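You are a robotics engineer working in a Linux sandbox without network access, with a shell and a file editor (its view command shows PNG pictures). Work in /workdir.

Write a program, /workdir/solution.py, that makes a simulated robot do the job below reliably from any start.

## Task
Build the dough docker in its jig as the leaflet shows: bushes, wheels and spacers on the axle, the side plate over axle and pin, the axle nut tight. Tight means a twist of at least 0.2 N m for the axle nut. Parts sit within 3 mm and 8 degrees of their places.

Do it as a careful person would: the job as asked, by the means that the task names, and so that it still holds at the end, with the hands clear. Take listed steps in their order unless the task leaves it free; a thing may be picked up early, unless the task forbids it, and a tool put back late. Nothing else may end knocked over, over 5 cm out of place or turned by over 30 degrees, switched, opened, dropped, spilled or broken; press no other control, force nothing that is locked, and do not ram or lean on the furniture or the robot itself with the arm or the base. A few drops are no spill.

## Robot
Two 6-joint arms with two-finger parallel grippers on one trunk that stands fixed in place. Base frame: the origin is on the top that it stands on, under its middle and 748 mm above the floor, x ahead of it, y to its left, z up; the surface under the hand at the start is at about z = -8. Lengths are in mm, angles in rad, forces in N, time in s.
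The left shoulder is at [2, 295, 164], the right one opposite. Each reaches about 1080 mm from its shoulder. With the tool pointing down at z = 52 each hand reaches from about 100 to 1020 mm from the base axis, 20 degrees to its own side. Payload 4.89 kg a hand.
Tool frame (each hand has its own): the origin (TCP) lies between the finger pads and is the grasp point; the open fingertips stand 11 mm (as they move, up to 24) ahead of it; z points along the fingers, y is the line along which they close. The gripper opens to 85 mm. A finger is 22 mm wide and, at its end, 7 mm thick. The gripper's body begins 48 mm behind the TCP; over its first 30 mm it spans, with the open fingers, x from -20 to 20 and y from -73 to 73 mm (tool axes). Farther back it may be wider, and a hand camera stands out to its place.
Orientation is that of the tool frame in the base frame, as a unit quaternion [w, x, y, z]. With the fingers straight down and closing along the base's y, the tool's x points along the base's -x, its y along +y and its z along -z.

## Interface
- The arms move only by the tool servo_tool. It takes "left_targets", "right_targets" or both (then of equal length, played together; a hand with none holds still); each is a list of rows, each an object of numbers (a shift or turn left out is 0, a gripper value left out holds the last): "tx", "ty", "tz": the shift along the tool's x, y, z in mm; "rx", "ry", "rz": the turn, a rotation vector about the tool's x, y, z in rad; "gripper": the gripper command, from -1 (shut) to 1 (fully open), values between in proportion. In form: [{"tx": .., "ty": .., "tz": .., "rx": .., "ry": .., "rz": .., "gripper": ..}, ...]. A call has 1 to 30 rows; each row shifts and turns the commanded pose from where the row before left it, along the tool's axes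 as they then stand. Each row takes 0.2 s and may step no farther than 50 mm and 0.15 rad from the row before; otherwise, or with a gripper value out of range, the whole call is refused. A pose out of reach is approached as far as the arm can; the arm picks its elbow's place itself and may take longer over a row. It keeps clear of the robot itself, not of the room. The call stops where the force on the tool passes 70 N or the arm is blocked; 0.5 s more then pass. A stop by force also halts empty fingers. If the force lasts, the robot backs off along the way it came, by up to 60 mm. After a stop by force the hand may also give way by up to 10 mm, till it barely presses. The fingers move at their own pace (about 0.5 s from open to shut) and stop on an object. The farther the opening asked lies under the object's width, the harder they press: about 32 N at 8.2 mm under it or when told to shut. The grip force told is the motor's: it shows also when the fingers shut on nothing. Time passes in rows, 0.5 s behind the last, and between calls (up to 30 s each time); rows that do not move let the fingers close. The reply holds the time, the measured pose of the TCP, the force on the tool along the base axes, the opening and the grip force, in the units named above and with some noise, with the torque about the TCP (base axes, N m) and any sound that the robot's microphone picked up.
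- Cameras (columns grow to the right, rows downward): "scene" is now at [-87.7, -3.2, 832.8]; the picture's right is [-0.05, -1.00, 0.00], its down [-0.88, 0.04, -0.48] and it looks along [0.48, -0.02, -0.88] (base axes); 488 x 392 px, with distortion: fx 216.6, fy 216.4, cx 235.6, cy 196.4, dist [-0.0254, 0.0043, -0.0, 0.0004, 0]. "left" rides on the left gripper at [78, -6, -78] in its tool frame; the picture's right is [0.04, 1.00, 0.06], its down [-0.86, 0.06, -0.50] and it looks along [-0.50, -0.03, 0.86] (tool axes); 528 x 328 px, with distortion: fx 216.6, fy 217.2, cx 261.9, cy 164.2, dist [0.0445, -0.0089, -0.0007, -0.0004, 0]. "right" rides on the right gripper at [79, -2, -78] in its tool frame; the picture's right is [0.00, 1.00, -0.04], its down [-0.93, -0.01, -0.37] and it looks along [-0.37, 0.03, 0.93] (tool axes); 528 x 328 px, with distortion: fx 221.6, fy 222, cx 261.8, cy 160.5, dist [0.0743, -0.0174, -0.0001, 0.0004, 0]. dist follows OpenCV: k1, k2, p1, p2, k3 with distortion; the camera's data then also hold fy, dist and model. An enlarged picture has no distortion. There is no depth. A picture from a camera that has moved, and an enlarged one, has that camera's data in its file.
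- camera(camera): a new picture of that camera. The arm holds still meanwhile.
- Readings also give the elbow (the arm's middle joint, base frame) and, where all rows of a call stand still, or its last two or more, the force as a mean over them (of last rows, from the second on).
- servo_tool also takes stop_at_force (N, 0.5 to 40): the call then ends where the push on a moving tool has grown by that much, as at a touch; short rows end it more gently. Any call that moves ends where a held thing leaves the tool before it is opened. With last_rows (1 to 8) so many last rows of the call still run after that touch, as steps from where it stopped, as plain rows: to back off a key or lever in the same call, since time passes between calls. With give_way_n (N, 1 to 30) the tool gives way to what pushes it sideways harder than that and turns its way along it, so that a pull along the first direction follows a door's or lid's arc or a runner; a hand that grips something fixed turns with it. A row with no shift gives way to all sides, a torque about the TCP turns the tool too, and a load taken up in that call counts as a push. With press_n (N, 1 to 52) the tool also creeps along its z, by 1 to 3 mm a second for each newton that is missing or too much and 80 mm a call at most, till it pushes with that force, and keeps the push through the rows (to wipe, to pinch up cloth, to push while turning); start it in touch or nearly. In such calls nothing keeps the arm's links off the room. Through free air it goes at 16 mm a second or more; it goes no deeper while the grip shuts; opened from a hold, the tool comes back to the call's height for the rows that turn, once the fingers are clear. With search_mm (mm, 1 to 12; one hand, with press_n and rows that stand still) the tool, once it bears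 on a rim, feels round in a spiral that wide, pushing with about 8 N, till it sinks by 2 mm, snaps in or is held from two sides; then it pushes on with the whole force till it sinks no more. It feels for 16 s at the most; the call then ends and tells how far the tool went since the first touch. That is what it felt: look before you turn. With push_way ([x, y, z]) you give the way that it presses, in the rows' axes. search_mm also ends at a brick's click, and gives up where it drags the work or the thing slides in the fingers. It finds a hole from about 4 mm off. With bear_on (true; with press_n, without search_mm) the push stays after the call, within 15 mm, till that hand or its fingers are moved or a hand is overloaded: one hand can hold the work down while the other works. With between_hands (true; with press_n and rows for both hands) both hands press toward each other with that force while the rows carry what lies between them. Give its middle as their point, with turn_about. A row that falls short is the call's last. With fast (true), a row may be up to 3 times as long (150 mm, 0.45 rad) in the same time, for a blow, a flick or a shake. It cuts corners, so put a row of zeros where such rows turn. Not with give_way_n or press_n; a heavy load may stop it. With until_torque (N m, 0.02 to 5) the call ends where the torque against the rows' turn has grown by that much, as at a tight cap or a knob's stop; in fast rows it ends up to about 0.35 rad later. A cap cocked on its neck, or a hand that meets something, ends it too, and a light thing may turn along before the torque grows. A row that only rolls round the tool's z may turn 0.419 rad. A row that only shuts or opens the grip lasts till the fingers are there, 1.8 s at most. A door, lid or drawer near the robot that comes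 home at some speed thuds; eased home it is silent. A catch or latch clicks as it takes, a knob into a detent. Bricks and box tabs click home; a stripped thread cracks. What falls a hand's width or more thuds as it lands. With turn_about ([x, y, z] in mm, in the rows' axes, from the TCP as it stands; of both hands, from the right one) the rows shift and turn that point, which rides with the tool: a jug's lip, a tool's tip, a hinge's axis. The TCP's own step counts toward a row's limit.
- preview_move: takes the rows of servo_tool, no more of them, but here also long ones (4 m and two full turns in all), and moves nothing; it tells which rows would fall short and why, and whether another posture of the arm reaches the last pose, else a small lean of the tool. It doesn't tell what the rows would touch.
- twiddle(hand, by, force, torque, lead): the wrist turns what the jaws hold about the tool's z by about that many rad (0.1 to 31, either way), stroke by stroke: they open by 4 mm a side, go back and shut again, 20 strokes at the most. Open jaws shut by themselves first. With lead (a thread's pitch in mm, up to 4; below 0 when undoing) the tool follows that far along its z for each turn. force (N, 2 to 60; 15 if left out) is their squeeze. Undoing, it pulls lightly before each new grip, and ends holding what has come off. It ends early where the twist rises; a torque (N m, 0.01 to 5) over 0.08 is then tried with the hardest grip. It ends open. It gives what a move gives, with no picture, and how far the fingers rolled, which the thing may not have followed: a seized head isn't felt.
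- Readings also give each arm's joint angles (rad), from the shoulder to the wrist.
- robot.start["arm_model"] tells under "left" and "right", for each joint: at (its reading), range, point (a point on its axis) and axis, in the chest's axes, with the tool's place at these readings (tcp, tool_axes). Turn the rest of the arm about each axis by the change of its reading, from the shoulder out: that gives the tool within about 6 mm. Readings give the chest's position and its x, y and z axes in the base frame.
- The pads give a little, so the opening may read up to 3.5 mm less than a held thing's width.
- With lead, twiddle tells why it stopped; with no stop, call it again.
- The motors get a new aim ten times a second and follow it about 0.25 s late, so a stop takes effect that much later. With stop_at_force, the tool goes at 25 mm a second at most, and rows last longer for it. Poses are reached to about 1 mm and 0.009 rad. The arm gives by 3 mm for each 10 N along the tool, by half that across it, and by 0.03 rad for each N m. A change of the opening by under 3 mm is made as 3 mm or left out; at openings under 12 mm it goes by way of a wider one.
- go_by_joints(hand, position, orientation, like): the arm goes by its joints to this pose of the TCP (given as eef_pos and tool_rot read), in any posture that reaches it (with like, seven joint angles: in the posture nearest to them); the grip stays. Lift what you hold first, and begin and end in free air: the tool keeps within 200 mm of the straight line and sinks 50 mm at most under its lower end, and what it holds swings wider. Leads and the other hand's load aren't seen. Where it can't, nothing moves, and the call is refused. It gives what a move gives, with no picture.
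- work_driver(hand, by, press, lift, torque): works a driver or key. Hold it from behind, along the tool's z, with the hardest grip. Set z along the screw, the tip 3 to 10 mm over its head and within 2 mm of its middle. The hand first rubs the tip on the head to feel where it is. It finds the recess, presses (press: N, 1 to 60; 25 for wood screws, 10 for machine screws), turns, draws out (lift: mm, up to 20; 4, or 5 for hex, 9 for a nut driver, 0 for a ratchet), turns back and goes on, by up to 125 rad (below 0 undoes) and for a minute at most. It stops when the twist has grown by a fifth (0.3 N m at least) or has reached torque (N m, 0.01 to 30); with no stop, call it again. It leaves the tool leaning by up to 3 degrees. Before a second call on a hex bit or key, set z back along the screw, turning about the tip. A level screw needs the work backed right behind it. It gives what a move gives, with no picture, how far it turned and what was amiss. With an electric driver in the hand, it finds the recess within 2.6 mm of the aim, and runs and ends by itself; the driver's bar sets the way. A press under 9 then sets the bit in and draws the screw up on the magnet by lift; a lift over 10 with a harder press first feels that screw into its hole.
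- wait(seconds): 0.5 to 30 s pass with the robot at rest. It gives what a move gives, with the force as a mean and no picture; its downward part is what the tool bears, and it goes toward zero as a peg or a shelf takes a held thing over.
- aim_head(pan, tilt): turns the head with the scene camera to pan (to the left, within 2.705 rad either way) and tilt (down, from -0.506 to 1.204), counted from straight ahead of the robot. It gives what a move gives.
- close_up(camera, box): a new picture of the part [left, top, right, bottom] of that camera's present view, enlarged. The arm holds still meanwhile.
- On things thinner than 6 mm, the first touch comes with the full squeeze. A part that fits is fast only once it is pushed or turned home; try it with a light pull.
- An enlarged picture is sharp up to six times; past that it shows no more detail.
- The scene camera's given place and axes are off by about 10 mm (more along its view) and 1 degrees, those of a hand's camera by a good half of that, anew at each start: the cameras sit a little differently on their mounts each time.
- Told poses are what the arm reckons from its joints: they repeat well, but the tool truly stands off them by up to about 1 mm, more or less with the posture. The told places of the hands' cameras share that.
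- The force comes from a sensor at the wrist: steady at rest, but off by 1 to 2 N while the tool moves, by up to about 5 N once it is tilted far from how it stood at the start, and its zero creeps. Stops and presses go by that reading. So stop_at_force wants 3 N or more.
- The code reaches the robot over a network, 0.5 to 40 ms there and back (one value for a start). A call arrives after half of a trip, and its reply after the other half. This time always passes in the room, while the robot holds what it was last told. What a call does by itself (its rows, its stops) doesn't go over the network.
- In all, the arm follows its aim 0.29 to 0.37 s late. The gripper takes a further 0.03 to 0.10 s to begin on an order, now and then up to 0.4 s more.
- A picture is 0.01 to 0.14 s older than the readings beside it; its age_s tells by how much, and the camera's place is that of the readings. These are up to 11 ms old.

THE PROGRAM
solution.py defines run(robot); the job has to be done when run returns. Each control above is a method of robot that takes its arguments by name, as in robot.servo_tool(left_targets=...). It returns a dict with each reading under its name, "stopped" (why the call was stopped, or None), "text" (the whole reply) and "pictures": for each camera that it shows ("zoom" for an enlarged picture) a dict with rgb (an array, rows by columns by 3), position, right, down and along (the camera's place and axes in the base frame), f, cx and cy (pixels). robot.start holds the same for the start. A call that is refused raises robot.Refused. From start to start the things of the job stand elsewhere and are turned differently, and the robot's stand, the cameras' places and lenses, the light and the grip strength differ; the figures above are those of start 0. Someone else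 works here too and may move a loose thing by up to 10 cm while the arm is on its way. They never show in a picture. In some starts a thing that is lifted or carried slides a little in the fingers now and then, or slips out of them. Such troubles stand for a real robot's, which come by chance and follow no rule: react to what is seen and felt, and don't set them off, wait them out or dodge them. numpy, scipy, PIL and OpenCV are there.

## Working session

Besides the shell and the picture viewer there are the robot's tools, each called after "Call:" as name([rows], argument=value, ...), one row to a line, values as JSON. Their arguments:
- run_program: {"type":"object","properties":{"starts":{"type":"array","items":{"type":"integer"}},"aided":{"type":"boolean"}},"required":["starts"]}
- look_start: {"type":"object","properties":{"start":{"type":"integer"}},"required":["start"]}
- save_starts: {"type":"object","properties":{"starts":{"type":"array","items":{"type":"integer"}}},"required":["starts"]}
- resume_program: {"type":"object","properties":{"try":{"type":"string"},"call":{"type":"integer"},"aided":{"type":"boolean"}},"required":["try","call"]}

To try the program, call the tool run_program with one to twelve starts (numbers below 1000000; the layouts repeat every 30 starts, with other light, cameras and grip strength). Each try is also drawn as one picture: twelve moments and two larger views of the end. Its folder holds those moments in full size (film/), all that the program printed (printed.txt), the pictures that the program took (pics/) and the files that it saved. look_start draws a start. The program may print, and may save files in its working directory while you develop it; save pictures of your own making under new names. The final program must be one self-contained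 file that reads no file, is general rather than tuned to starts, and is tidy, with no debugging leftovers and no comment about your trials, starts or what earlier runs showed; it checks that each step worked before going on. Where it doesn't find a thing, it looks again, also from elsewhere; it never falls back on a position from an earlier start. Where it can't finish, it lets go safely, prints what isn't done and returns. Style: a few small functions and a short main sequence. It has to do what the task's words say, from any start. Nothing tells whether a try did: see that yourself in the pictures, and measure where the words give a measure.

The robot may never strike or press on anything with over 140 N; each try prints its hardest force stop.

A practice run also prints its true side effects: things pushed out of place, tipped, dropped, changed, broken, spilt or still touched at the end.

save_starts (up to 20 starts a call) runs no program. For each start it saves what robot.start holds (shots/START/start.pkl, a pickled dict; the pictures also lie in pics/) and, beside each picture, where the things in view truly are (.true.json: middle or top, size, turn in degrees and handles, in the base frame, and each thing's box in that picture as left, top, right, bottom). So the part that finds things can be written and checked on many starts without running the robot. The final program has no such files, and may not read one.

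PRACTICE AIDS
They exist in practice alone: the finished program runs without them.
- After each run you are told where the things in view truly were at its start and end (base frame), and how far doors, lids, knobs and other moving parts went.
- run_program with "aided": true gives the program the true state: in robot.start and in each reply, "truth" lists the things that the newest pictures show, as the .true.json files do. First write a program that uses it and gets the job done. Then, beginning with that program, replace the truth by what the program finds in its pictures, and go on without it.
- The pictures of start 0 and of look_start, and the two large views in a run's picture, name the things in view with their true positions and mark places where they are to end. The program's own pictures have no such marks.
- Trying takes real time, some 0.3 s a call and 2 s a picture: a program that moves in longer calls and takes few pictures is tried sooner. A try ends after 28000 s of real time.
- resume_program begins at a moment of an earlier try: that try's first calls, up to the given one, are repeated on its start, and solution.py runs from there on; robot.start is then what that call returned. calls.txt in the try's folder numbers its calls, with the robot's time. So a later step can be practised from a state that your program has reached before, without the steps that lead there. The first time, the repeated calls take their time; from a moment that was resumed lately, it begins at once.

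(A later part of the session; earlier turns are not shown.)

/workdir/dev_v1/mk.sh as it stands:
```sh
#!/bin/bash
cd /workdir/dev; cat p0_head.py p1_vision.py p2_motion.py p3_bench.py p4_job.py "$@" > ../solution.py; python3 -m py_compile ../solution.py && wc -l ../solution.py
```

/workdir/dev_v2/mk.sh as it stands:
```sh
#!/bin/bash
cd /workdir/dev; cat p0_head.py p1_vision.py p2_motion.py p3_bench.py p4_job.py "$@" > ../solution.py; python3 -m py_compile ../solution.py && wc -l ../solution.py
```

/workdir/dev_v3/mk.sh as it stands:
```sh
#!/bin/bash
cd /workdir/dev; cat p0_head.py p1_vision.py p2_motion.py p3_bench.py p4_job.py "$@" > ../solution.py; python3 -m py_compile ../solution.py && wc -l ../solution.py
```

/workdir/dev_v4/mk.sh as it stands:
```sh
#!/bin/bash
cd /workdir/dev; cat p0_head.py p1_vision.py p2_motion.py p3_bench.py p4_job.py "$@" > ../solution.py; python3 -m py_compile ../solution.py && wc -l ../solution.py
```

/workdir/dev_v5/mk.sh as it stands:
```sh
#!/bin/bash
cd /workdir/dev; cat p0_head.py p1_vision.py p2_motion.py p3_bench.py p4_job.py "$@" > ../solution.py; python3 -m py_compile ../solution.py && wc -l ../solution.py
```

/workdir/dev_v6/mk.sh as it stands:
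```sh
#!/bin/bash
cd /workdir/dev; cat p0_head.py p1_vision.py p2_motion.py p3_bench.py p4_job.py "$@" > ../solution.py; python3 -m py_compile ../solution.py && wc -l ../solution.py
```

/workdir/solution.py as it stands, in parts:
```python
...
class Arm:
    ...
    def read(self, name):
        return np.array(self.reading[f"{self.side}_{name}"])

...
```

Call:
run_program(starts=[34020,35131,36242,37353,38464,39575,40686,41797,42908,44019,45130,46241])

```text
start 34020: the program ran to its end; ended at 937 s after 553 calls; force stops 0; side effects: none; picture: runs/036_start34020/film.png
truly, at the start (base frame, mm): end bush middle [414.0, -274.0, -3.0], turned -53.0 degrees; pin wheel middle [125.0, -65.0, -1.0], turned -32.0 degrees; spacer ring middle [178.0, -6.0, -3.0], turned -53.0 degrees; pin wheel middle [408.0, 178.0, -1.0], turned 2.0 degrees; spacer ring middle [222.0, 307.0, -3.0], turned 155.0 degrees; spacer ring middle [206.0, -205.0, -3.0], turned -18.0 degrees; pin wheel middle [225.0, 121.0, -1.0], turned 129.0 degrees; spacer ring middle [467.0, -203.0, -3.0], turned -11.0 degrees; pin wheel middle [439.0, 64.0, -1.0], turned 104.0 degrees; end bush middle [364.0, 50.0, -3.0], turned 175.0 degrees; side plate middle [250.0, 43.0, -5.0], turned -99.0 degrees; axle nut middle [149.0, -218.0, -1.0], turned -153.0 degrees; leaflet middle [633.0, -33.0, 126.0], turned -93.0 degrees; docker frame middle [335.0, -71.0, 81.0], turned -96.0 degrees; wooden rest middle [392.0, -196.0, -1.0], turned -104.0 degrees
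truly, at the end (base frame, mm): pin wheel middle [252.0, -61.0, 98.0], turned -69.0 degrees; pin wheel middle [252.0, -62.0, 29.0], turned -13.0 degrees; pin wheel middle [252.0, -62.0, 121.0], turned -160.0 degrees; pin wheel middle [252.0, -62.0, 75.0], turned 164.0 degrees; spacer ring middle [252.0, -61.0, 40.0], turned -26.0 degrees; pin wheel middle [252.0, -61.0, 52.0], turned 110.0 degrees; end bush middle [252.0, -61.0, 132.0], turned 170.0 degrees; side plate middle [277.0, -64.0, 141.0], turned -7.0 degrees; axle nut middle [252.0, -62.0, 151.0], turned 172.0 degrees
real 1829 s, 553 calls, 158 pics

start 35131: the program ran to its end; ended at 970 s after 551 calls; force stops 0; side effects: none; picture: runs/036_start35131/film.png
truly, at the start (base frame, mm): pin wheel middle [383.0, 175.0, 5.0], turned -147.0 degrees; spacer ring middle [201.0, -41.0, 3.0], turned -176.0 degrees; pin wheel middle [249.0, -151.0, 5.0], turned 42.0 degrees; spacer ring middle [459.0, -432.0, 3.0], turned -49.0 degrees; pin wheel middle [95.0, 165.0, 5.0], turned 80.0 degrees; spacer ring middle [352.0, -157.0, 3.0], turned -138.0 degrees; pin wheel middle [243.0, 337.0, 5.0], turned -177.0 degrees; spacer ring middle [216.0, 21.0, 3.0], turned -57.0 degrees; pin wheel middle [321.0, 53.0, 5.0], turned -175.0 degrees; end bush middle [383.0, -432.0, 3.0], turned -23.0 degrees; side plate middle [281.0, -391.0, 0.0], turned 36.0 degrees; axle nut middle [233.0, -293.0, 5.0], turned 6.0 degrees; docker frame middle [363.0, -62.0, 86.0], turned -86.0 degrees; leaflet middle [636.0, 2.0, 141.0], turned -77.0 degrees; wooden rest middle [452.0, -226.0, 5.0], turned -55.0 degrees
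truly, at the end (base frame, mm): end bush middle [280.0, -67.0, 138.0], turned 135.0 degrees; pin wheel middle [280.0, -67.0, 34.0], turned -149.0 degrees; pin wheel middle [280.0, -67.0, 80.0], turned 104.0 degrees; spacer ring middle [280.0, -67.0, 46.0], turned -31.0 degrees; pin wheel middle [280.0, -67.0, 126.0], turned 67.0 degrees; spacer ring middle [280.0, -67.0, 69.0], turned -169.0 degrees; pin wheel middle [280.0, -67.0, 103.0], turned -169.0 degrees; pin wheel middle [280.0, -67.0, 57.0], turned -168.0 degrees; end bush middle [280.0, -67.0, 23.0], turned -41.0 degrees; side plate middle [305.0, -66.0, 147.0], turned 4.0 degrees; axle nut middle [280.0, -67.0, 156.0], turned 2.0 degrees; wooden rest middle [452.0, -226.0, 5.0], turned -55.0 degrees
step 3: the fingers missed the spacer
real 2030 s, 551 calls, 163 pics

start 36242: the program ran to its end; ended at 929 s after 492 calls; force stops 0; side effects: none; picture: runs/036_start36242/film.png
truly, at the start (base frame, mm): end bush middle [367.0, 293.0, 0.0], turned -172.0 degrees; pin wheel middle [143.0, -170.0, 2.0], turned 46.0 degrees; spacer ring middle [299.0, -219.0, 0.0], turned 138.0 degrees; pin wheel middle [437.0, 74.0, 2.0], turned 151.0 degrees; pin wheel middle [258.0, -166.0, 2.0], turned 85.0 degrees; spacer ring middle [16.0, -178.0, 0.0], turned 123.0 degrees; pin wheel middle [326.0, -170.0, 2.0], turned -109.0 degrees; spacer ring middle [185.0, -250.0, 0.0], turned 173.0 degrees; pin wheel middle [382.0, 188.0, 2.0], turned -115.0 degrees; side plate middle [221.0, 4.0, -2.0], turned -157.0 degrees; axle nut middle [326.0, -307.0, 3.0], turned -81.0 degrees; leaflet middle [616.0, -142.0, 119.0], turned -99.0 degrees; docker frame middle [361.0, -92.0, 83.0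], turned -101.0 degrees; wooden rest middle [393.0, -268.0, 3.0], turned -47.0 degrees
truly, at the end (base frame, mm): end bush middle [280.0, -76.0, 20.0], turned 165.0 degrees; pin wheel middle [279.0, -76.0, 122.0], turned 16.0 degrees; pin wheel middle [279.0, -76.0, 54.0], turned 141.0 degrees; pin wheel middle [279.0, -76.0, 77.0], turned 120.0 degrees; pin wheel middle [279.0, -76.0, 100.0], turned 142.0 degrees; pin wheel middle [279.0, -76.0, 31.0], turned -131.0 degrees; end bush middle [279.0, -76.0, 134.0], turned 59.0 degrees; side plate middle [303.0, -81.0, 143.0], turned 168.0 degrees; axle nut middle [279.0, -76.0, 152.0], turned 141.0 degrees; leaflet middle [616.0, -142.0, 119.0], turned -99.0 degrees; wooden rest middle [393.0, -268.0, 3.0], turned -47.0 degrees
step 4: the fingers missed the wheel
real 1740 s, 492 calls, 125 pics

start 37353: the program ran to its end; ended at 887 s after 456 calls; force stops 0; side effects: none; picture: runs/036_start37353/film.png
truly, at the start (base frame, mm): end bush middle [514.0, -293.0, 0.0], turned 47.0 degrees; pin wheel middle [347.0, 101.0, 2.0], turned -38.0 degrees; spacer ring middle [281.0, -128.0, 0.0], turned 85.0 degrees; pin wheel middle [393.0, 36.0, 2.0], turned -112.0 degrees; spacer ring middle [313.0, -230.0, 0.0], turned 95.0 degrees; pin wheel middle [224.0, 118.0, 2.0], turned 7.0 degrees; spacer ring middle [495.0, -168.0, 0.0], turned 103.0 degrees; pin wheel middle [460.0, 142.0, 2.0], turned -126.0 degrees; spacer ring middle [313.0, -170.0, 0.0], turned 171.0 degrees; pin wheel middle [263.0, 258.0, 2.0], turned -126.0 degrees; end bush middle [170.0, -51.0, 0.0], turned -53.0 degrees; side plate middle [370.0, -407.0, -2.0], turned 162.0 degrees; axle nut middle [205.0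, -136.0, 3.0], turned 159.0 degrees; leaflet middle [643.0, -6.0, 125.0], turned -85.0 degrees; wooden rest middle [420.0, -206.0, 3.0], turned -76.0 degrees; docker frame middle [355.0, -61.0, 86.0], turned -89.0 degrees
truly, at the end (base frame, mm): end bush middle [269.0, -62.0, 21.0], turned 124.0 degrees; pin wheel middle [269.0, -62.0, 80.0], turned -6.0 degrees; pin wheel middle [268.0, -63.0, 103.0], turned 10.0 degrees; pin wheel middle [269.0, -63.0, 56.0], turned 12.0 degrees; spacer ring middle [269.0, -63.0, 44.0], turned 113.0 degrees; pin wheel middle [269.0, -63.0, 33.0], turned -117.0 degrees; pin wheel middle [269.0, -63.0, 127.0], turned 101.0 degrees; end bush middle [269.0, -63.0, 138.0], turned -86.0 degrees; side plate middle [294.0, -63.0, 148.0], turned -179.0 degrees; axle nut middle [269.0, -63.0, 157.0], turned 121.0 degrees; wooden rest middle [420.0, -206.0, 3.0], turned -76.0 degrees
step 1: the fingers missed the bush
real 1688 s, 456 calls, 118 pics

start 38464: the program ran to its end; ended at 920 s after 507 calls; force stops 0; side effects: none; picture: runs/036_start38464/film.png
truly, at the start (base frame, mm): pin wheel middle [173.0, 48.0, 5.0], turned 61.0 degrees; spacer ring middle [328.0, 33.0, 3.0], turned 10.0 degrees; pin wheel middle [474.0, 31.0, 5.0], turned 172.0 degrees; spacer ring middle [512.0, -335.0, 3.0], turned 38.0 degrees; pin wheel middle [250.0, 220.0, 5.0], turned -139.0 degrees; spacer ring middle [437.0, -230.0, 3.0], turned -74.0 degrees; pin wheel middle [499.0, 152.0, 5.0], turned 171.0 degrees; spacer ring middle [289.0, -165.0, 3.0], turned 114.0 degrees; pin wheel middle [396.0, 176.0, 5.0], turned 135.0 degrees; side plate middle [189.0, 84.0, 0.0], turned 165.0 degrees; axle nut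 middle [204.0, -120.0, 5.0], turned -37.0 degrees; leaflet middle [664.0, 10.0, 139.0], turned -101.0 degrees; docker frame middle [371.0, -47.0, 87.0], turned -102.0 degrees; wooden rest middle [373.0, -189.0, 5.0], turned 59.0 degrees
truly, at the end (base frame, mm): end bush middle [287.0, -30.0, 140.0], turned 166.0 degrees; pin wheel middle [288.0, -30.0, 128.0], turned -21.0 degrees; pin wheel middle [287.0, -31.0, 104.0], turned -110.0 degrees; spacer ring middle [287.0, -30.0, 93.0], turned 61.0 degrees; pin wheel middle [287.0, -30.0, 35.0], turned -167.0 degrees; spacer ring middle [288.0, -30.0, 46.0], turned -70.0 degrees; pin wheel middle [288.0, -30.0, 81.0], turned 160.0 degrees; pin wheel middle [288.0, -30.0, 58.0], turned 143.0 degrees; side plate middle [312.0, -36.0, 149.0], turned 168.0 degrees; axle nut middle [288.0, -30.0, 158.0], turned -9.0 degrees
real 2066 s, 507 calls, 154 pics

start 39575: the program ran to its end; ended at 1070 s after 586 calls; force stops 0; side effects: none; picture: runs/036_start39575/film.png
truly, at the start (base frame, mm): end bush middle [83.0, -73.0, 0.0], turned -143.0 degrees; pin wheel middle [168.0, 7.0, 2.0], turned 102.0 degrees; spacer ring middle [-7.0, -247.0, 0.0], turned -111.0 degrees; pin wheel middle [397.0, -227.0, 2.0], turned 73.0 degrees; spacer ring middle [347.0, -335.0, 0.0], turned 90.0 degrees; pin wheel middle [290.0, 64.0, 2.0], turned -52.0 degrees; spacer ring middle [263.0, -145.0, 0.0], turned 24.0 degrees; pin wheel middle [194.0, 292.0, 2.0], turned -145.0 degrees; spacer ring middle [211.0, -339.0, 0.0], turned 133.0 degrees; pin wheel middle [279.0, 200.0, 2.0], turned -2.0 degrees; side plate middle [212.0, -240.0, -3.0], turned 0.0 degrees; axle nut middle [70.0, -125.0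, 2.0], turned -101.0 degrees; leaflet middle [555.0, -7.0, 131.0], turned -91.0 degrees; wooden rest middle [306.0, -241.0, 2.0], turned -92.0 degrees; docker frame middle [269.0, -80.0, 86.0], turned -92.0 degrees
truly, at the end (base frame, mm): pin wheel middle [182.0, -76.0, 104.0], turned 115.0 degrees; pin wheel middle [182.0, -76.0, 32.0], turned 61.0 degrees; pin wheel middle [182.0, -76.0, 80.0], turned -47.0 degrees; pin wheel middle [182.0, -76.0, 128.0], turned -155.0 degrees; pin wheel middle [182.0, -76.0, 56.0], turned 7.0 degrees; end bush middle [182.0, -76.0, 139.0], turned -110.0 degrees; side plate middle [208.0, -78.0, 149.0], turned -2.0 degrees; axle nut middle [182.0, -76.0, 159.0], turned 2.0 degrees
real 2019 s, 586 calls, 149 pics

start 40686: the program ran to its end; ended at 1062 s after 594 calls; force stops 0; side effects: none; picture: runs/036_start40686/film.png
truly, at the start (base frame, mm): pin wheel middle [72.0, 193.0, -1.0], turned 173.0 degrees; pin wheel middle [212.0, -224.0, -1.0], turned -65.0 degrees; spacer ring middle [170.0, -96.0, -3.0], turned -78.0 degrees; pin wheel middle [359.0, 341.0, -1.0], turned 84.0 degrees; pin wheel middle [342.0, -207.0, -1.0], turned 173.0 degrees; side plate middle [404.0, 212.0, -6.0], turned -112.0 degrees; axle nut middle [211.0, 223.0, -1.0], turned -163.0 degrees; leaflet middle [603.0, -43.0, 118.0], turned -95.0 degrees; docker frame middle [351.0, 81.0, 78.0], turned -104.0 degrees
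truly, at the end (base frame, mm): pin wheel middle [272.0, 101.0, 73.0], turned 157.0 degrees; pin wheel middle [272.0, 101.0, 95.0], turned -76.0 degrees; pin wheel middle [272.0, 101.0, 118.0], turned -168.0 degrees; pin wheel middle [272.0, 101.0, 28.0], turned 48.0 degrees; end bush middle [272.0, 101.0, 129.0], turned 69.0 degrees; side plate middle [296.0, 95.0, 138.0], turned 166.0 degrees; axle nut middle [272.0, 101.0, 147.0], turned 156.0 degrees
step 8: the wheel has slid in the fingers
real 1968 s, 594 calls, 175 pics

start 41797: the program ran to its end; ended at 1062 s after 588 calls; force stops 0; side effects: none; picture: runs/036_start41797/film.png
truly, at the start (base frame, mm): pin wheel middle [174.0, 104.0, 7.0], turned -157.0 degrees; spacer ring middle [284.0, -260.0, 5.0], turned 62.0 degrees; pin wheel middle [330.0, -186.0, 7.0], turned 92.0 degrees; spacer ring middle [447.0, -323.0, 5.0], turned 51.0 degrees; pin wheel middle [206.0, 213.0, 7.0], turned -176.0 degrees; pin wheel middle [437.0, 281.0, 7.0], turned -23.0 degrees; pin wheel middle [384.0, 76.0, 7.0], turned 128.0 degrees; end bush middle [465.0, -74.0, 5.0], turned 28.0 degrees; side plate middle [297.0, -360.0, 2.0], turned 160.0 degrees; axle nut middle [365.0, -250.0, 7.0], turned 119.0 degrees; leaflet middle [627.0, -74.0, 140.0], turned -86.0 degrees; docker frame middle [339.0, -21.0, 91.0], turned -84.0 degrees; wooden rest middle [453.0, -171.0, 24.0], turned -79.0 degrees
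truly, at the end (base frame, mm): pin wheel middle [254.0, -30.0, 85.0], turned -147.0 degrees; pin wheel middle [254.0, -30.0, 61.0], turned 117.0 degrees; spacer ring middle [254.0, -30.0, 49.0], turned 53.0 degrees; pin wheel middle [254.0, -30.0, 132.0], turned 177.0 degrees; pin wheel middle [254.0, -30.0, 38.0], turned -38.0 degrees; pin wheel middle [254.0, -31.0, 109.0], turned -166.0 degrees; end bush middle [254.0, -30.0, 144.0], turned -109.0 degrees; side plate middle [279.0, -28.0, 154.0], turned 6.0 degrees; axle nut middle [254.0, -30.0, 163.0], turned -14.0 degrees; wooden rest middle [453.0, -171.0, 24.0], turned -79.0 degrees
step 10: the fingers missed the wheel
real 2128 s, 588 calls, 210 pics

start 42908: the program ran to its end; ended at 874 s after 493 calls; force stops 0; side effects: none; picture: runs/036_start42908/film.png
truly, at the start (base frame, mm): 
truly, at the end (base frame, mm): 
step 10: the wheel slipped out of the fingers
real 1727 s, 493 calls, 126 pics

start 44019: the program ran to its end; ended at 981 s after 557 calls; force stops 0; side effects: none; picture: runs/036_start44019/film.png
truly, at the start (base frame, mm): end bush middle [233.0, -370.0, 2.0], turned 172.0 degrees; pin wheel middle [493.0, 28.0, 3.0], turned 162.0 degrees; spacer ring middle [426.0, -296.0, 2.0], turned 40.0 degrees; pin wheel middle [216.0, -50.0, 3.0], turned 165.0 degrees; spacer ring middle [519.0, -91.0, 2.0], turned 6.0 degrees; pin wheel middle [442.0, -154.0, 3.0], turned 96.0 degrees; spacer ring middle [550.0, 155.0, 2.0], turned -57.0 degrees; pin wheel middle [346.0, 259.0, 3.0], turned -135.0 degrees; spacer ring middle [206.0, 224.0, 2.0], turned -9.0 degrees; pin wheel middle [208.0, 82.0, 3.0], turned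 65.0 degrees; end bush middle [168.0, -78.0, 2.0], turned 58.0 degrees; side plate middle [355.0, 65.0, -1.0], turned 23.0 degrees; axle nut middle [475.0, -199.0, 4.0], turned -139.0 degrees; leaflet middle [670.0, -87.0, 138.0], turned -104.0 degrees; docker frame middle [377.0, -59.0, 85.0], turned -100.0 degrees; wooden rest middle [329.0, -223.0, 4.0], turned -127.0 degrees
truly, at the end (base frame, mm): end bush middle [295.0, -45.0, 136.0], turned 164.0 degrees; pin wheel middle [295.0, -45.0, 79.0], turned -164.0 degrees; pin wheel middle [295.0, -45.0, 125.0], turned 160.0 degrees; spacer ring middle [295.0, -45.0, 113.0], turned -6.0 degrees; pin wheel middle [295.0, -45.0, 102.0], turned -1.0 degrees; spacer ring middle [295.0, -45.0, 67.0], turned -69.0 degrees; pin wheel middle [295.0, -45.0, 33.0], turned -161.0 degrees; spacer ring middle [295.0, -45.0, 90.0], turned -17.0 degrees; pin wheel middle [296.0, -45.0, 56.0], turned 68.0 degrees; side plate middle [320.0, -50.0, 145.0], turned -10.0 degrees; axle nut middle [295.0, -45.0, 155.0], turned 32.0 degrees
real 2067 s, 557 calls, 166 pics

start 45130: the program ran to its end; ended at 1186 s after 611 calls; force stops 0; side effects: none; picture: runs/036_start45130/film.png
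truly, at the start (base frame, mm): end bush middle [494.0, -19.0, 4.0], turned -88.0 degrees; pin wheel middle [201.0, -159.0, 6.0], turned -31.0 degrees; spacer ring middle [240.0, 180.0, 4.0], turned -39.0 degrees; pin wheel middle [298.0, -81.0, 6.0], turned -172.0 degrees; spacer ring middle [348.0, 222.0, 4.0], turned 130.0 degrees; pin wheel middle [147.0, 324.0, 6.0], turned -53.0 degrees; spacer ring middle [389.0, -16.0, 4.0], turned -5.0 degrees; pin wheel middle [423.0, 232.0, 6.0], turned 41.0 degrees; spacer ring middle [383.0, -315.0, 4.0], turned -149.0 degrees; pin wheel middle [167.0, 193.0, 6.0], turned 131.0 degrees; end bush middle [358.0, -49.0, 4.0], turned -125.0 degrees; side plate middle [244.0, -108.0, 2.0], turned 124.0 degrees; axle nut middle [301.0, -178.0, 7.0], turned 30.0 degrees; leaflet middle [617.0, 187.0, 124.0], turned -73.0 degrees; wooden rest middle [437.0, -129.0, 7.0], turned -109.0 degrees; docker frame middle [355.0, 65.0, 86.0], turned -81.0 degrees
truly, at the end (base frame, mm): end bush middle [275.0, 52.0, 24.0], turned -76.0 degrees; pin wheel middle [274.0, 52.0, 58.0], turned -18.0 degrees; pin wheel middle [275.0, 52.0, 80.0], turned -179.0 degrees; pin wheel middle [275.0, 52.0, 125.0], turned -36.0 degrees; spacer ring middle [275.0, 52.0, 114.0], turned -66.0 degrees; pin wheel middle [274.0, 52.0, 35.0], turned 35.0 degrees; pin wheel middle [275.0, 52.0, 103.0], turned 162.0 degrees; end bush middle [275.0, 52.0, 136.0], turned -115.0 degrees; side plate middle [298.0, 56.0, 145.0], turned -170.0 degrees; axle nut middle [274.0, 52.0, 155.0], turned 31.0 degrees; leaflet middle [617.0, 187.0, 124.0], turned -73.0 degrees
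step 10: the fingers missed the wheel
real 2342 s, 611 calls, 234 pics

start 46241: the program ran to its end; ended at 831 s after 459 calls; force stops 0; side effects: none; picture: runs/036_start46241/film.png
truly, at the start (base frame, mm): pin wheel middle [94.0, 62.0, 2.0], turned 127.0 degrees; spacer ring middle [415.0, 111.0, 0.0], turned 57.0 degrees; pin wheel middle [134.0, 217.0, 2.0], turned -122.0 degrees; spacer ring middle [118.0, -215.0, 0.0], turned 139.0 degrees; pin wheel middle [427.0, 267.0, 2.0], turned -36.0 degrees; spacer ring middle [485.0, -78.0, 0.0], turned 70.0 degrees; pin wheel middle [364.0, 330.0, 2.0], turned 25.0 degrees; spacer ring middle [233.0, 101.0, 0.0], turned -158.0 degrees; pin wheel middle [315.0, 171.0, 2.0], turned 61.0 degrees; side plate middle [344.0, 66.0, -2.0], turned -176.0 degrees; axle nut middle [328.0, -167.0, 3.0], turned 111.0 degrees; leaflet middle [638.0, 57.0, 119.0], turned -84.0 degrees; docker frame middle [347.0, -5.0, 86.0], turned -84.0 degrees; wooden rest middle [414.0, -180.0, 2.0], turned -85.0 degrees
truly, at the end (base frame, mm): end bush middle [262.0, -13.0, 139.0], turned 19.0 degrees; pin wheel middle [262.0, -14.0, 103.0], turned 159.0 degrees; spacer ring middle [262.0, -13.0, 68.0], turned 43.0 degrees; pin wheel middle [261.0, -13.0, 127.0], turned -111.0 degrees; pin wheel middle [262.0, -13.0, 56.0], turned -18.0 degrees; spacer ring middle [262.0, -13.0, 92.0], turned 6.0 degrees; pin wheel middle [261.0, -14.0, 33.0], turned 38.0 degrees; pin wheel middle [262.0, -13.0, 80.0], turned 68.0 degrees; side plate middle [287.0, -11.0, 148.0], turned -174.0 degrees; axle nut middle [262.0, -13.0, 158.0], turned -18.0 degrees
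real 1479 s, 459 calls, 103 pics
```

View /workdir/runs/036_start42908/film.png

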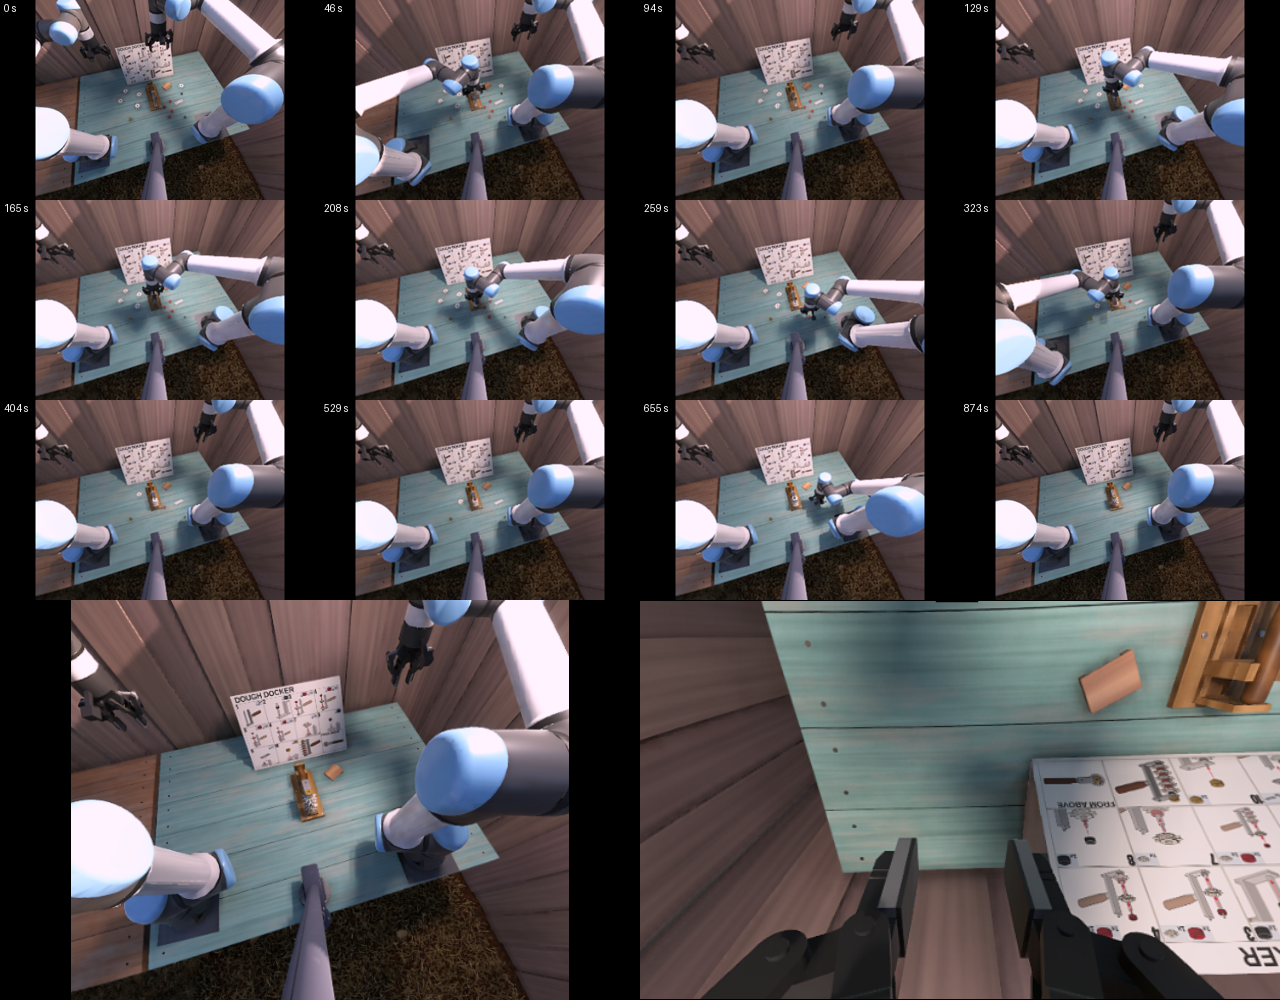

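```bash
cd /workdir/runs; for d in 036_start42908 036_start39575; do echo == $d; grep -E '^(> build|! |< locate|< height|< free)|twidd' $d/log.txt | cut -c1-330; done
```

```text
== 036_start42908
> build (0)
< locate [367.4 -287.4 -0.5 0.00 0.00] cpu 0.6
< height_on_axle 0 cpu 0.1
> build (1)
< locate [444.6 -307.7 -0.5 0.38 0.00] cpu 0.9
< height_on_axle 0 cpu 0.1
> build (2)
< locate [230.2 -165.0 -0.5 0.00 0.00] cpu 0.6
< height_on_axle 0 cpu 0.1
> build (3)
< locate [413.2 228.4 -1.0 0.11 0.00] cpu 1.0
< height_on_axle 0 cpu 0.1
> build (4)
< locate [189.0 -131.0 -0.5 0.00 0.00] cpu 0.6
< height_on_axle 0 cpu 0.1
> build (5)
< locate [501.8 178.7 -1.0 0.30 0.00] cpu 0.9
< locate [501.4 178.6 -1.0 0.30 0.00] cpu 0.9
< height_on_axle 0 cpu 0.1
> build (6)
< locate [317.4 -172.3 -0.5 0.00 0.00] cpu 0.5
< height_on_axle 0 cpu 0.1
> build (7)
< locate [336.0 96.2 -1.0 0.19 0.00] cpu 0.9
< height_on_axle 0 cpu 0.1
> build (8)
< locate [276.4 -113.5 -0.5 0.00 0.00] cpu 0.7
< free_spot ([350.0 -180.0 -0.5 -0.00 0.00],[348.5 -184.5 25.8 1.25 -0.30]) cpu 2.9
< locate [350.0 -180.8 -0.5 0.00 0.00] cpu 0.5
< height_on_axle 0 cpu 0.1
> build (9)
< locate [440.5 68.3 -1.0 0.31 0.00] cpu 0.9
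!  line_up Trouble('the wheel slipped out of the fingers')
< height_on_axle None cpu 0.5
< locate [368.5 64.0 -1.0 0.49 0.00] cpu 5.4
< height_on_axle 0 cpu 0.1
> build (10)
< locate [159.5 -248.4 -0.5 0.00 0.00] cpu 0.5
< free_spot ([200.0 -120.0 -0.5 0.56 0.00],[200.3 -115.3 25.9 1.50 0.30]) cpu 3.6
< locate [200.4 -119.8 -0.5 0.00 0.00] cpu 0.5
< height_on_axle 0 cpu 0.1
> build (11)
< locate [297.8 -240.1 -0.5 1.85 0.00] cpu 1.6
< height_on_axle 0 cpu 0.2
> build (12)
< locate [236.4 160.5 -1.0 0.00 0.00] cpu 0.9
   483 twidd l t765 0 {'hand': 'left', 'by': 20, 'lead': 1.0, 'torque': 0.35} [305.0, -48.9, 179.4] F [-0.2, 0.2, 0.1] gap 35.6 0.1  ['fingers rolled: 19.199', 'strokes: 7']
   484 twidd l t834 0 {'hand': 'left', 'by': 20, 'lead': 1.0, 'torque': 0.35} [305.2, -48.8, 176.0] F [-0.5, 0.3, 0.1] gap 35.6 0.0  ['fingers rolled: 18.85', 'strokes: 7']
   485 twidd l t866 0 {'hand': 'left', 'by': 20, 'lead': 1.0, 'torque': 0.35} [304.4, -48.2, 175.4] F [-0.7, 0.5, 0.4] gap 35.6 0.1 the twist at the wrist rose to the torque asked for ['fingers rolled: 3.176', 'strokes: 4']
< height_on_axle 0 cpu 0.1
== 036_start39575
> build (0)
< locate [83.2 -73.4 -5.7 0.00 0.00] cpu 0.6
< height_on_axle 0 cpu 0.1
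> build (1)
< locate [396.4 -227.8 -5.7 0.02 0.00] cpu 0.9
< height_on_axle 0 cpu 0.1
> build (2)
< locate [347.1 -335.6 -5.7 0.00 0.00] cpu 0.6
< height_on_axle 0 cpu 0.1
> build (3)
< locate [278.8 199.3 -5.7 -0.04 0.00] cpu 1.0
< height_on_axle 0 cpu 0.1
> build (4)
< locate [-6.0 -247.0 -5.7 0.00 0.00] cpu 0.6
< free_spot ([350.0 -330.0 -5.7 -0.56 0.00],[349.7 -325.3 20.6 -1.50 -0.30]) cpu 2.6
< locate [350.1 -328.4 -5.7 0.00 0.00] cpu 0.5
< height_on_axle 0 cpu 0.1
> build (5)
< locate [289.9 63.7 -5.7 0.34 0.00] cpu 0.9
< height_on_axle 0 cpu 0.1
> build (6)
< locate [263.4 -145.8 -5.7 0.00 0.00] cpu 0.8
< free_spot ([350.0 -330.0 -5.7 -0.07 0.00],[349.7 -334.7 20.6 1.50 -0.30]) cpu 2.2
< locate [350.4 -330.5 -5.7 0.00 0.00] cpu 0.7
< height_on_axle 0 cpu 0.1
> build (7)
< locate [168.0 5.8 -5.7 0.52 0.00] cpu 1.0
< free_spot ([230.0 90.0 -5.7 0.52 0.00],[229.3 93.6 17.1 -1.37 -0.30]) cpu 2.3
< locate [230.8 89.5 -5.7 0.52 0.00] cpu 0.9
< height_on_axle 0 cpu 0.1
> build (8)
< locate [210.6 -339.6 -5.7 0.00 0.00] cpu 3.1
< free_spot ([380.0 -330.0 -5.7 -0.00 0.00],[388.4 -327.3 20.4 0.31 0.60]) cpu 2.9
< locate [380.2 -329.2 -5.7 0.00 0.00] cpu 3.9
< height_on_axle 0 cpu 0.1
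> build (9)
< locate [193.5 291.7 -5.7 -0.02 0.00] cpu 0.9
< free_spot ([290.0 240.0 -5.7 -0.01 0.00],[292.9 237.8 17.1 2.50 -0.30]) cpu 2.0
< locate [289.8 240.2 -5.7 -0.02 0.00] cpu 0.9
< height_on_axle 0 cpu 0.1
> build (10)
< locate [112.2 -190.5 -5.7 0.00 0.00] cpu 0.5
< free_spot ([200.0 60.0 -5.7 -0.31 0.00],[204.7 60.0 20.6 0.00 0.30]) cpu 2.7
< locate [199.6 60.9 -5.7 0.00 0.00] cpu 0.4
< height_on_axle 0 cpu 0.1
> build (11)
< locate [211.5 -241.1 -5.7 0.01 0.00] cpu 1.2
< free_spot ([410.0 -330.0 -5.7 0.01 0.00],[414.7 -329.9 20.4 0.01 0.30]) cpu 1.5
< locate [409.2 -330.1 -5.7 0.01 0.00] cpu 1.3
< height_on_axle 0 cpu 0.2
> build (12)
< locate [69.9 -125.2 -5.7 0.00 0.00] cpu 0.7
   577 twidd r t955 0 {'hand': 'right', 'by': 20, 'lead': 1.0, 'torque': 0.35} [183.8, -75.3, 182.0] F [0.1, -0.7, 1.2] gap 38.0 0.0  ['fingers rolled: 17.453', 'strokes: 7']
   578 twidd r t1016 0 {'hand': 'right', 'by': 20, 'lead': 1.0, 'torque': 0.35} [184.3, -75.7, 179.9] F [0.0, -0.7, 0.2] gap 38.0 0.1  ['fingers rolled: 15.708', 'strokes: 6']
   579 twidd r t1062 0 {'hand': 'right', 'by': 20, 'lead': 1.0, 'torque': 0.35} [183.3, -76.2, 178.0] F [1.3, -0.9, 0.8] gap 38.0 0.1 the twist at the wrist rose to the torque asked for ['fingers rolled: 8.919', 'strokes: 5']
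< height_on_axle 0 cpu 0.1
```

```bash
cd /workdir; cp -r dev dev_v7; dev/mk.sh; awk 'length>120' solution.py | wc -l; grep -nEi 'debug|open\(|pickle|truth|trial|earlier|\bstarts?\b|todo' solution.py | cut -c1-160; python3 -m pyflakes solution.py 2>&1 | head; tail -5 solution.py; python3 - <<'E'
import ast,re
src=open('/workdir/solution.py').read(); t=ast.parse(src)
names=[n.name for n in ast.walk(t) if isinstance(n,(ast.FunctionDef,ast.ClassDef))]
consts=[x.id for n in t.body if isinstance(n,ast.Assign) for tg in n.targets for x in ast.walk(tg) if isinstance(x,ast.Name)]
print('unused:',[n for n in names+consts if len(re.findall(r'\b'+n+r'\b',src))<2])
print('longest:',sorted(((n.end_lineno-n.lineno+1,n.name) for n in ast.walk(t) if isinstance(n,ast.FunctionDef)),reverse=True)[:6])
E
python3 -c "
for n in (47352,48463,49574,50685,51796,52907,54018,55129,56240,57351,58462,59573): print(n,n%30,end='; ')"
```

```text
1229 ../solution.py
0
204:        """The edges' doubled directions, redrawn on a level grid that starts at this corner."""
362:        self.mount, self.lens = np.zeros(6), robot.start["pictures"][name]
458:        self.robot, self.side, self.reading = robot, side, robot.start
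459:        self.base = np.add(robot.start["chest position"], robot.start["arm_model"][side]["point"][0])
643:    def in_the_open(self, points, eye, margin):
679:            if self.in_the_open(raised(place, 26)[:3], view.eye, 0) and not self.blank(kind, place):
684:        warm = (red > 1.5 * blue) & (red > 1.1 * green) & view.shows(grid) & self.in_the_open(grid, view.eye, 8)
713:    def routes(self, start, goal):
714:        """Ways from start to goal as lists of corners, the plainest first."""
715:        yield [start, goal]
716:        low, high = sorted([start, goal], key=lambda pose: pose[2])
720:            yield corners if low is start else corners[::-1]
721:        bound = np.r_[np.maximum(np.maximum(abs(start[:2]), abs(goal[:2])), 480), 500, 9, 1]
724:            yield [start, *np.clip([start, goal] + detour, -bound, bound), goal]
736:        start, goal = arm.pose, arm.unwound(goal)
737:        if (abs(goal - start) < [3, 3, 3, 0.03, 0.03]).all():
740:        here, there = (self.clearance(arm, pose, arm.gap, beside) for pose in (start, goal))
742:        lowest = min(start[2], goal[2]) - 1
743:        ways = (np.vstack([line(a, b) for a, b in zip(corners, corners[1:])]) for corners in self.routes(start, goal))
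python3.13: No module named pyflakes
        if bench.loaded_arm():
            lay_down(bench, bench.loaded_arm())
        bench.park()
    except (Stuck, Trouble, robot.Refused) as trouble:
        print(f"The hands are not parked: {trouble}.")
unused: []
longest: [(41, 'calibrate'), (23, 'match'), (21, 'posture'), (20, 'approach'), (19, 'locate'), (18, 'scan')]
47352 12; 48463 13; 49574 14; 50685 15; 51796 16; 52907 17; 54018 18; 55129 19; 56240 20; 57351 21; 58462 22; 59573 23; 
```

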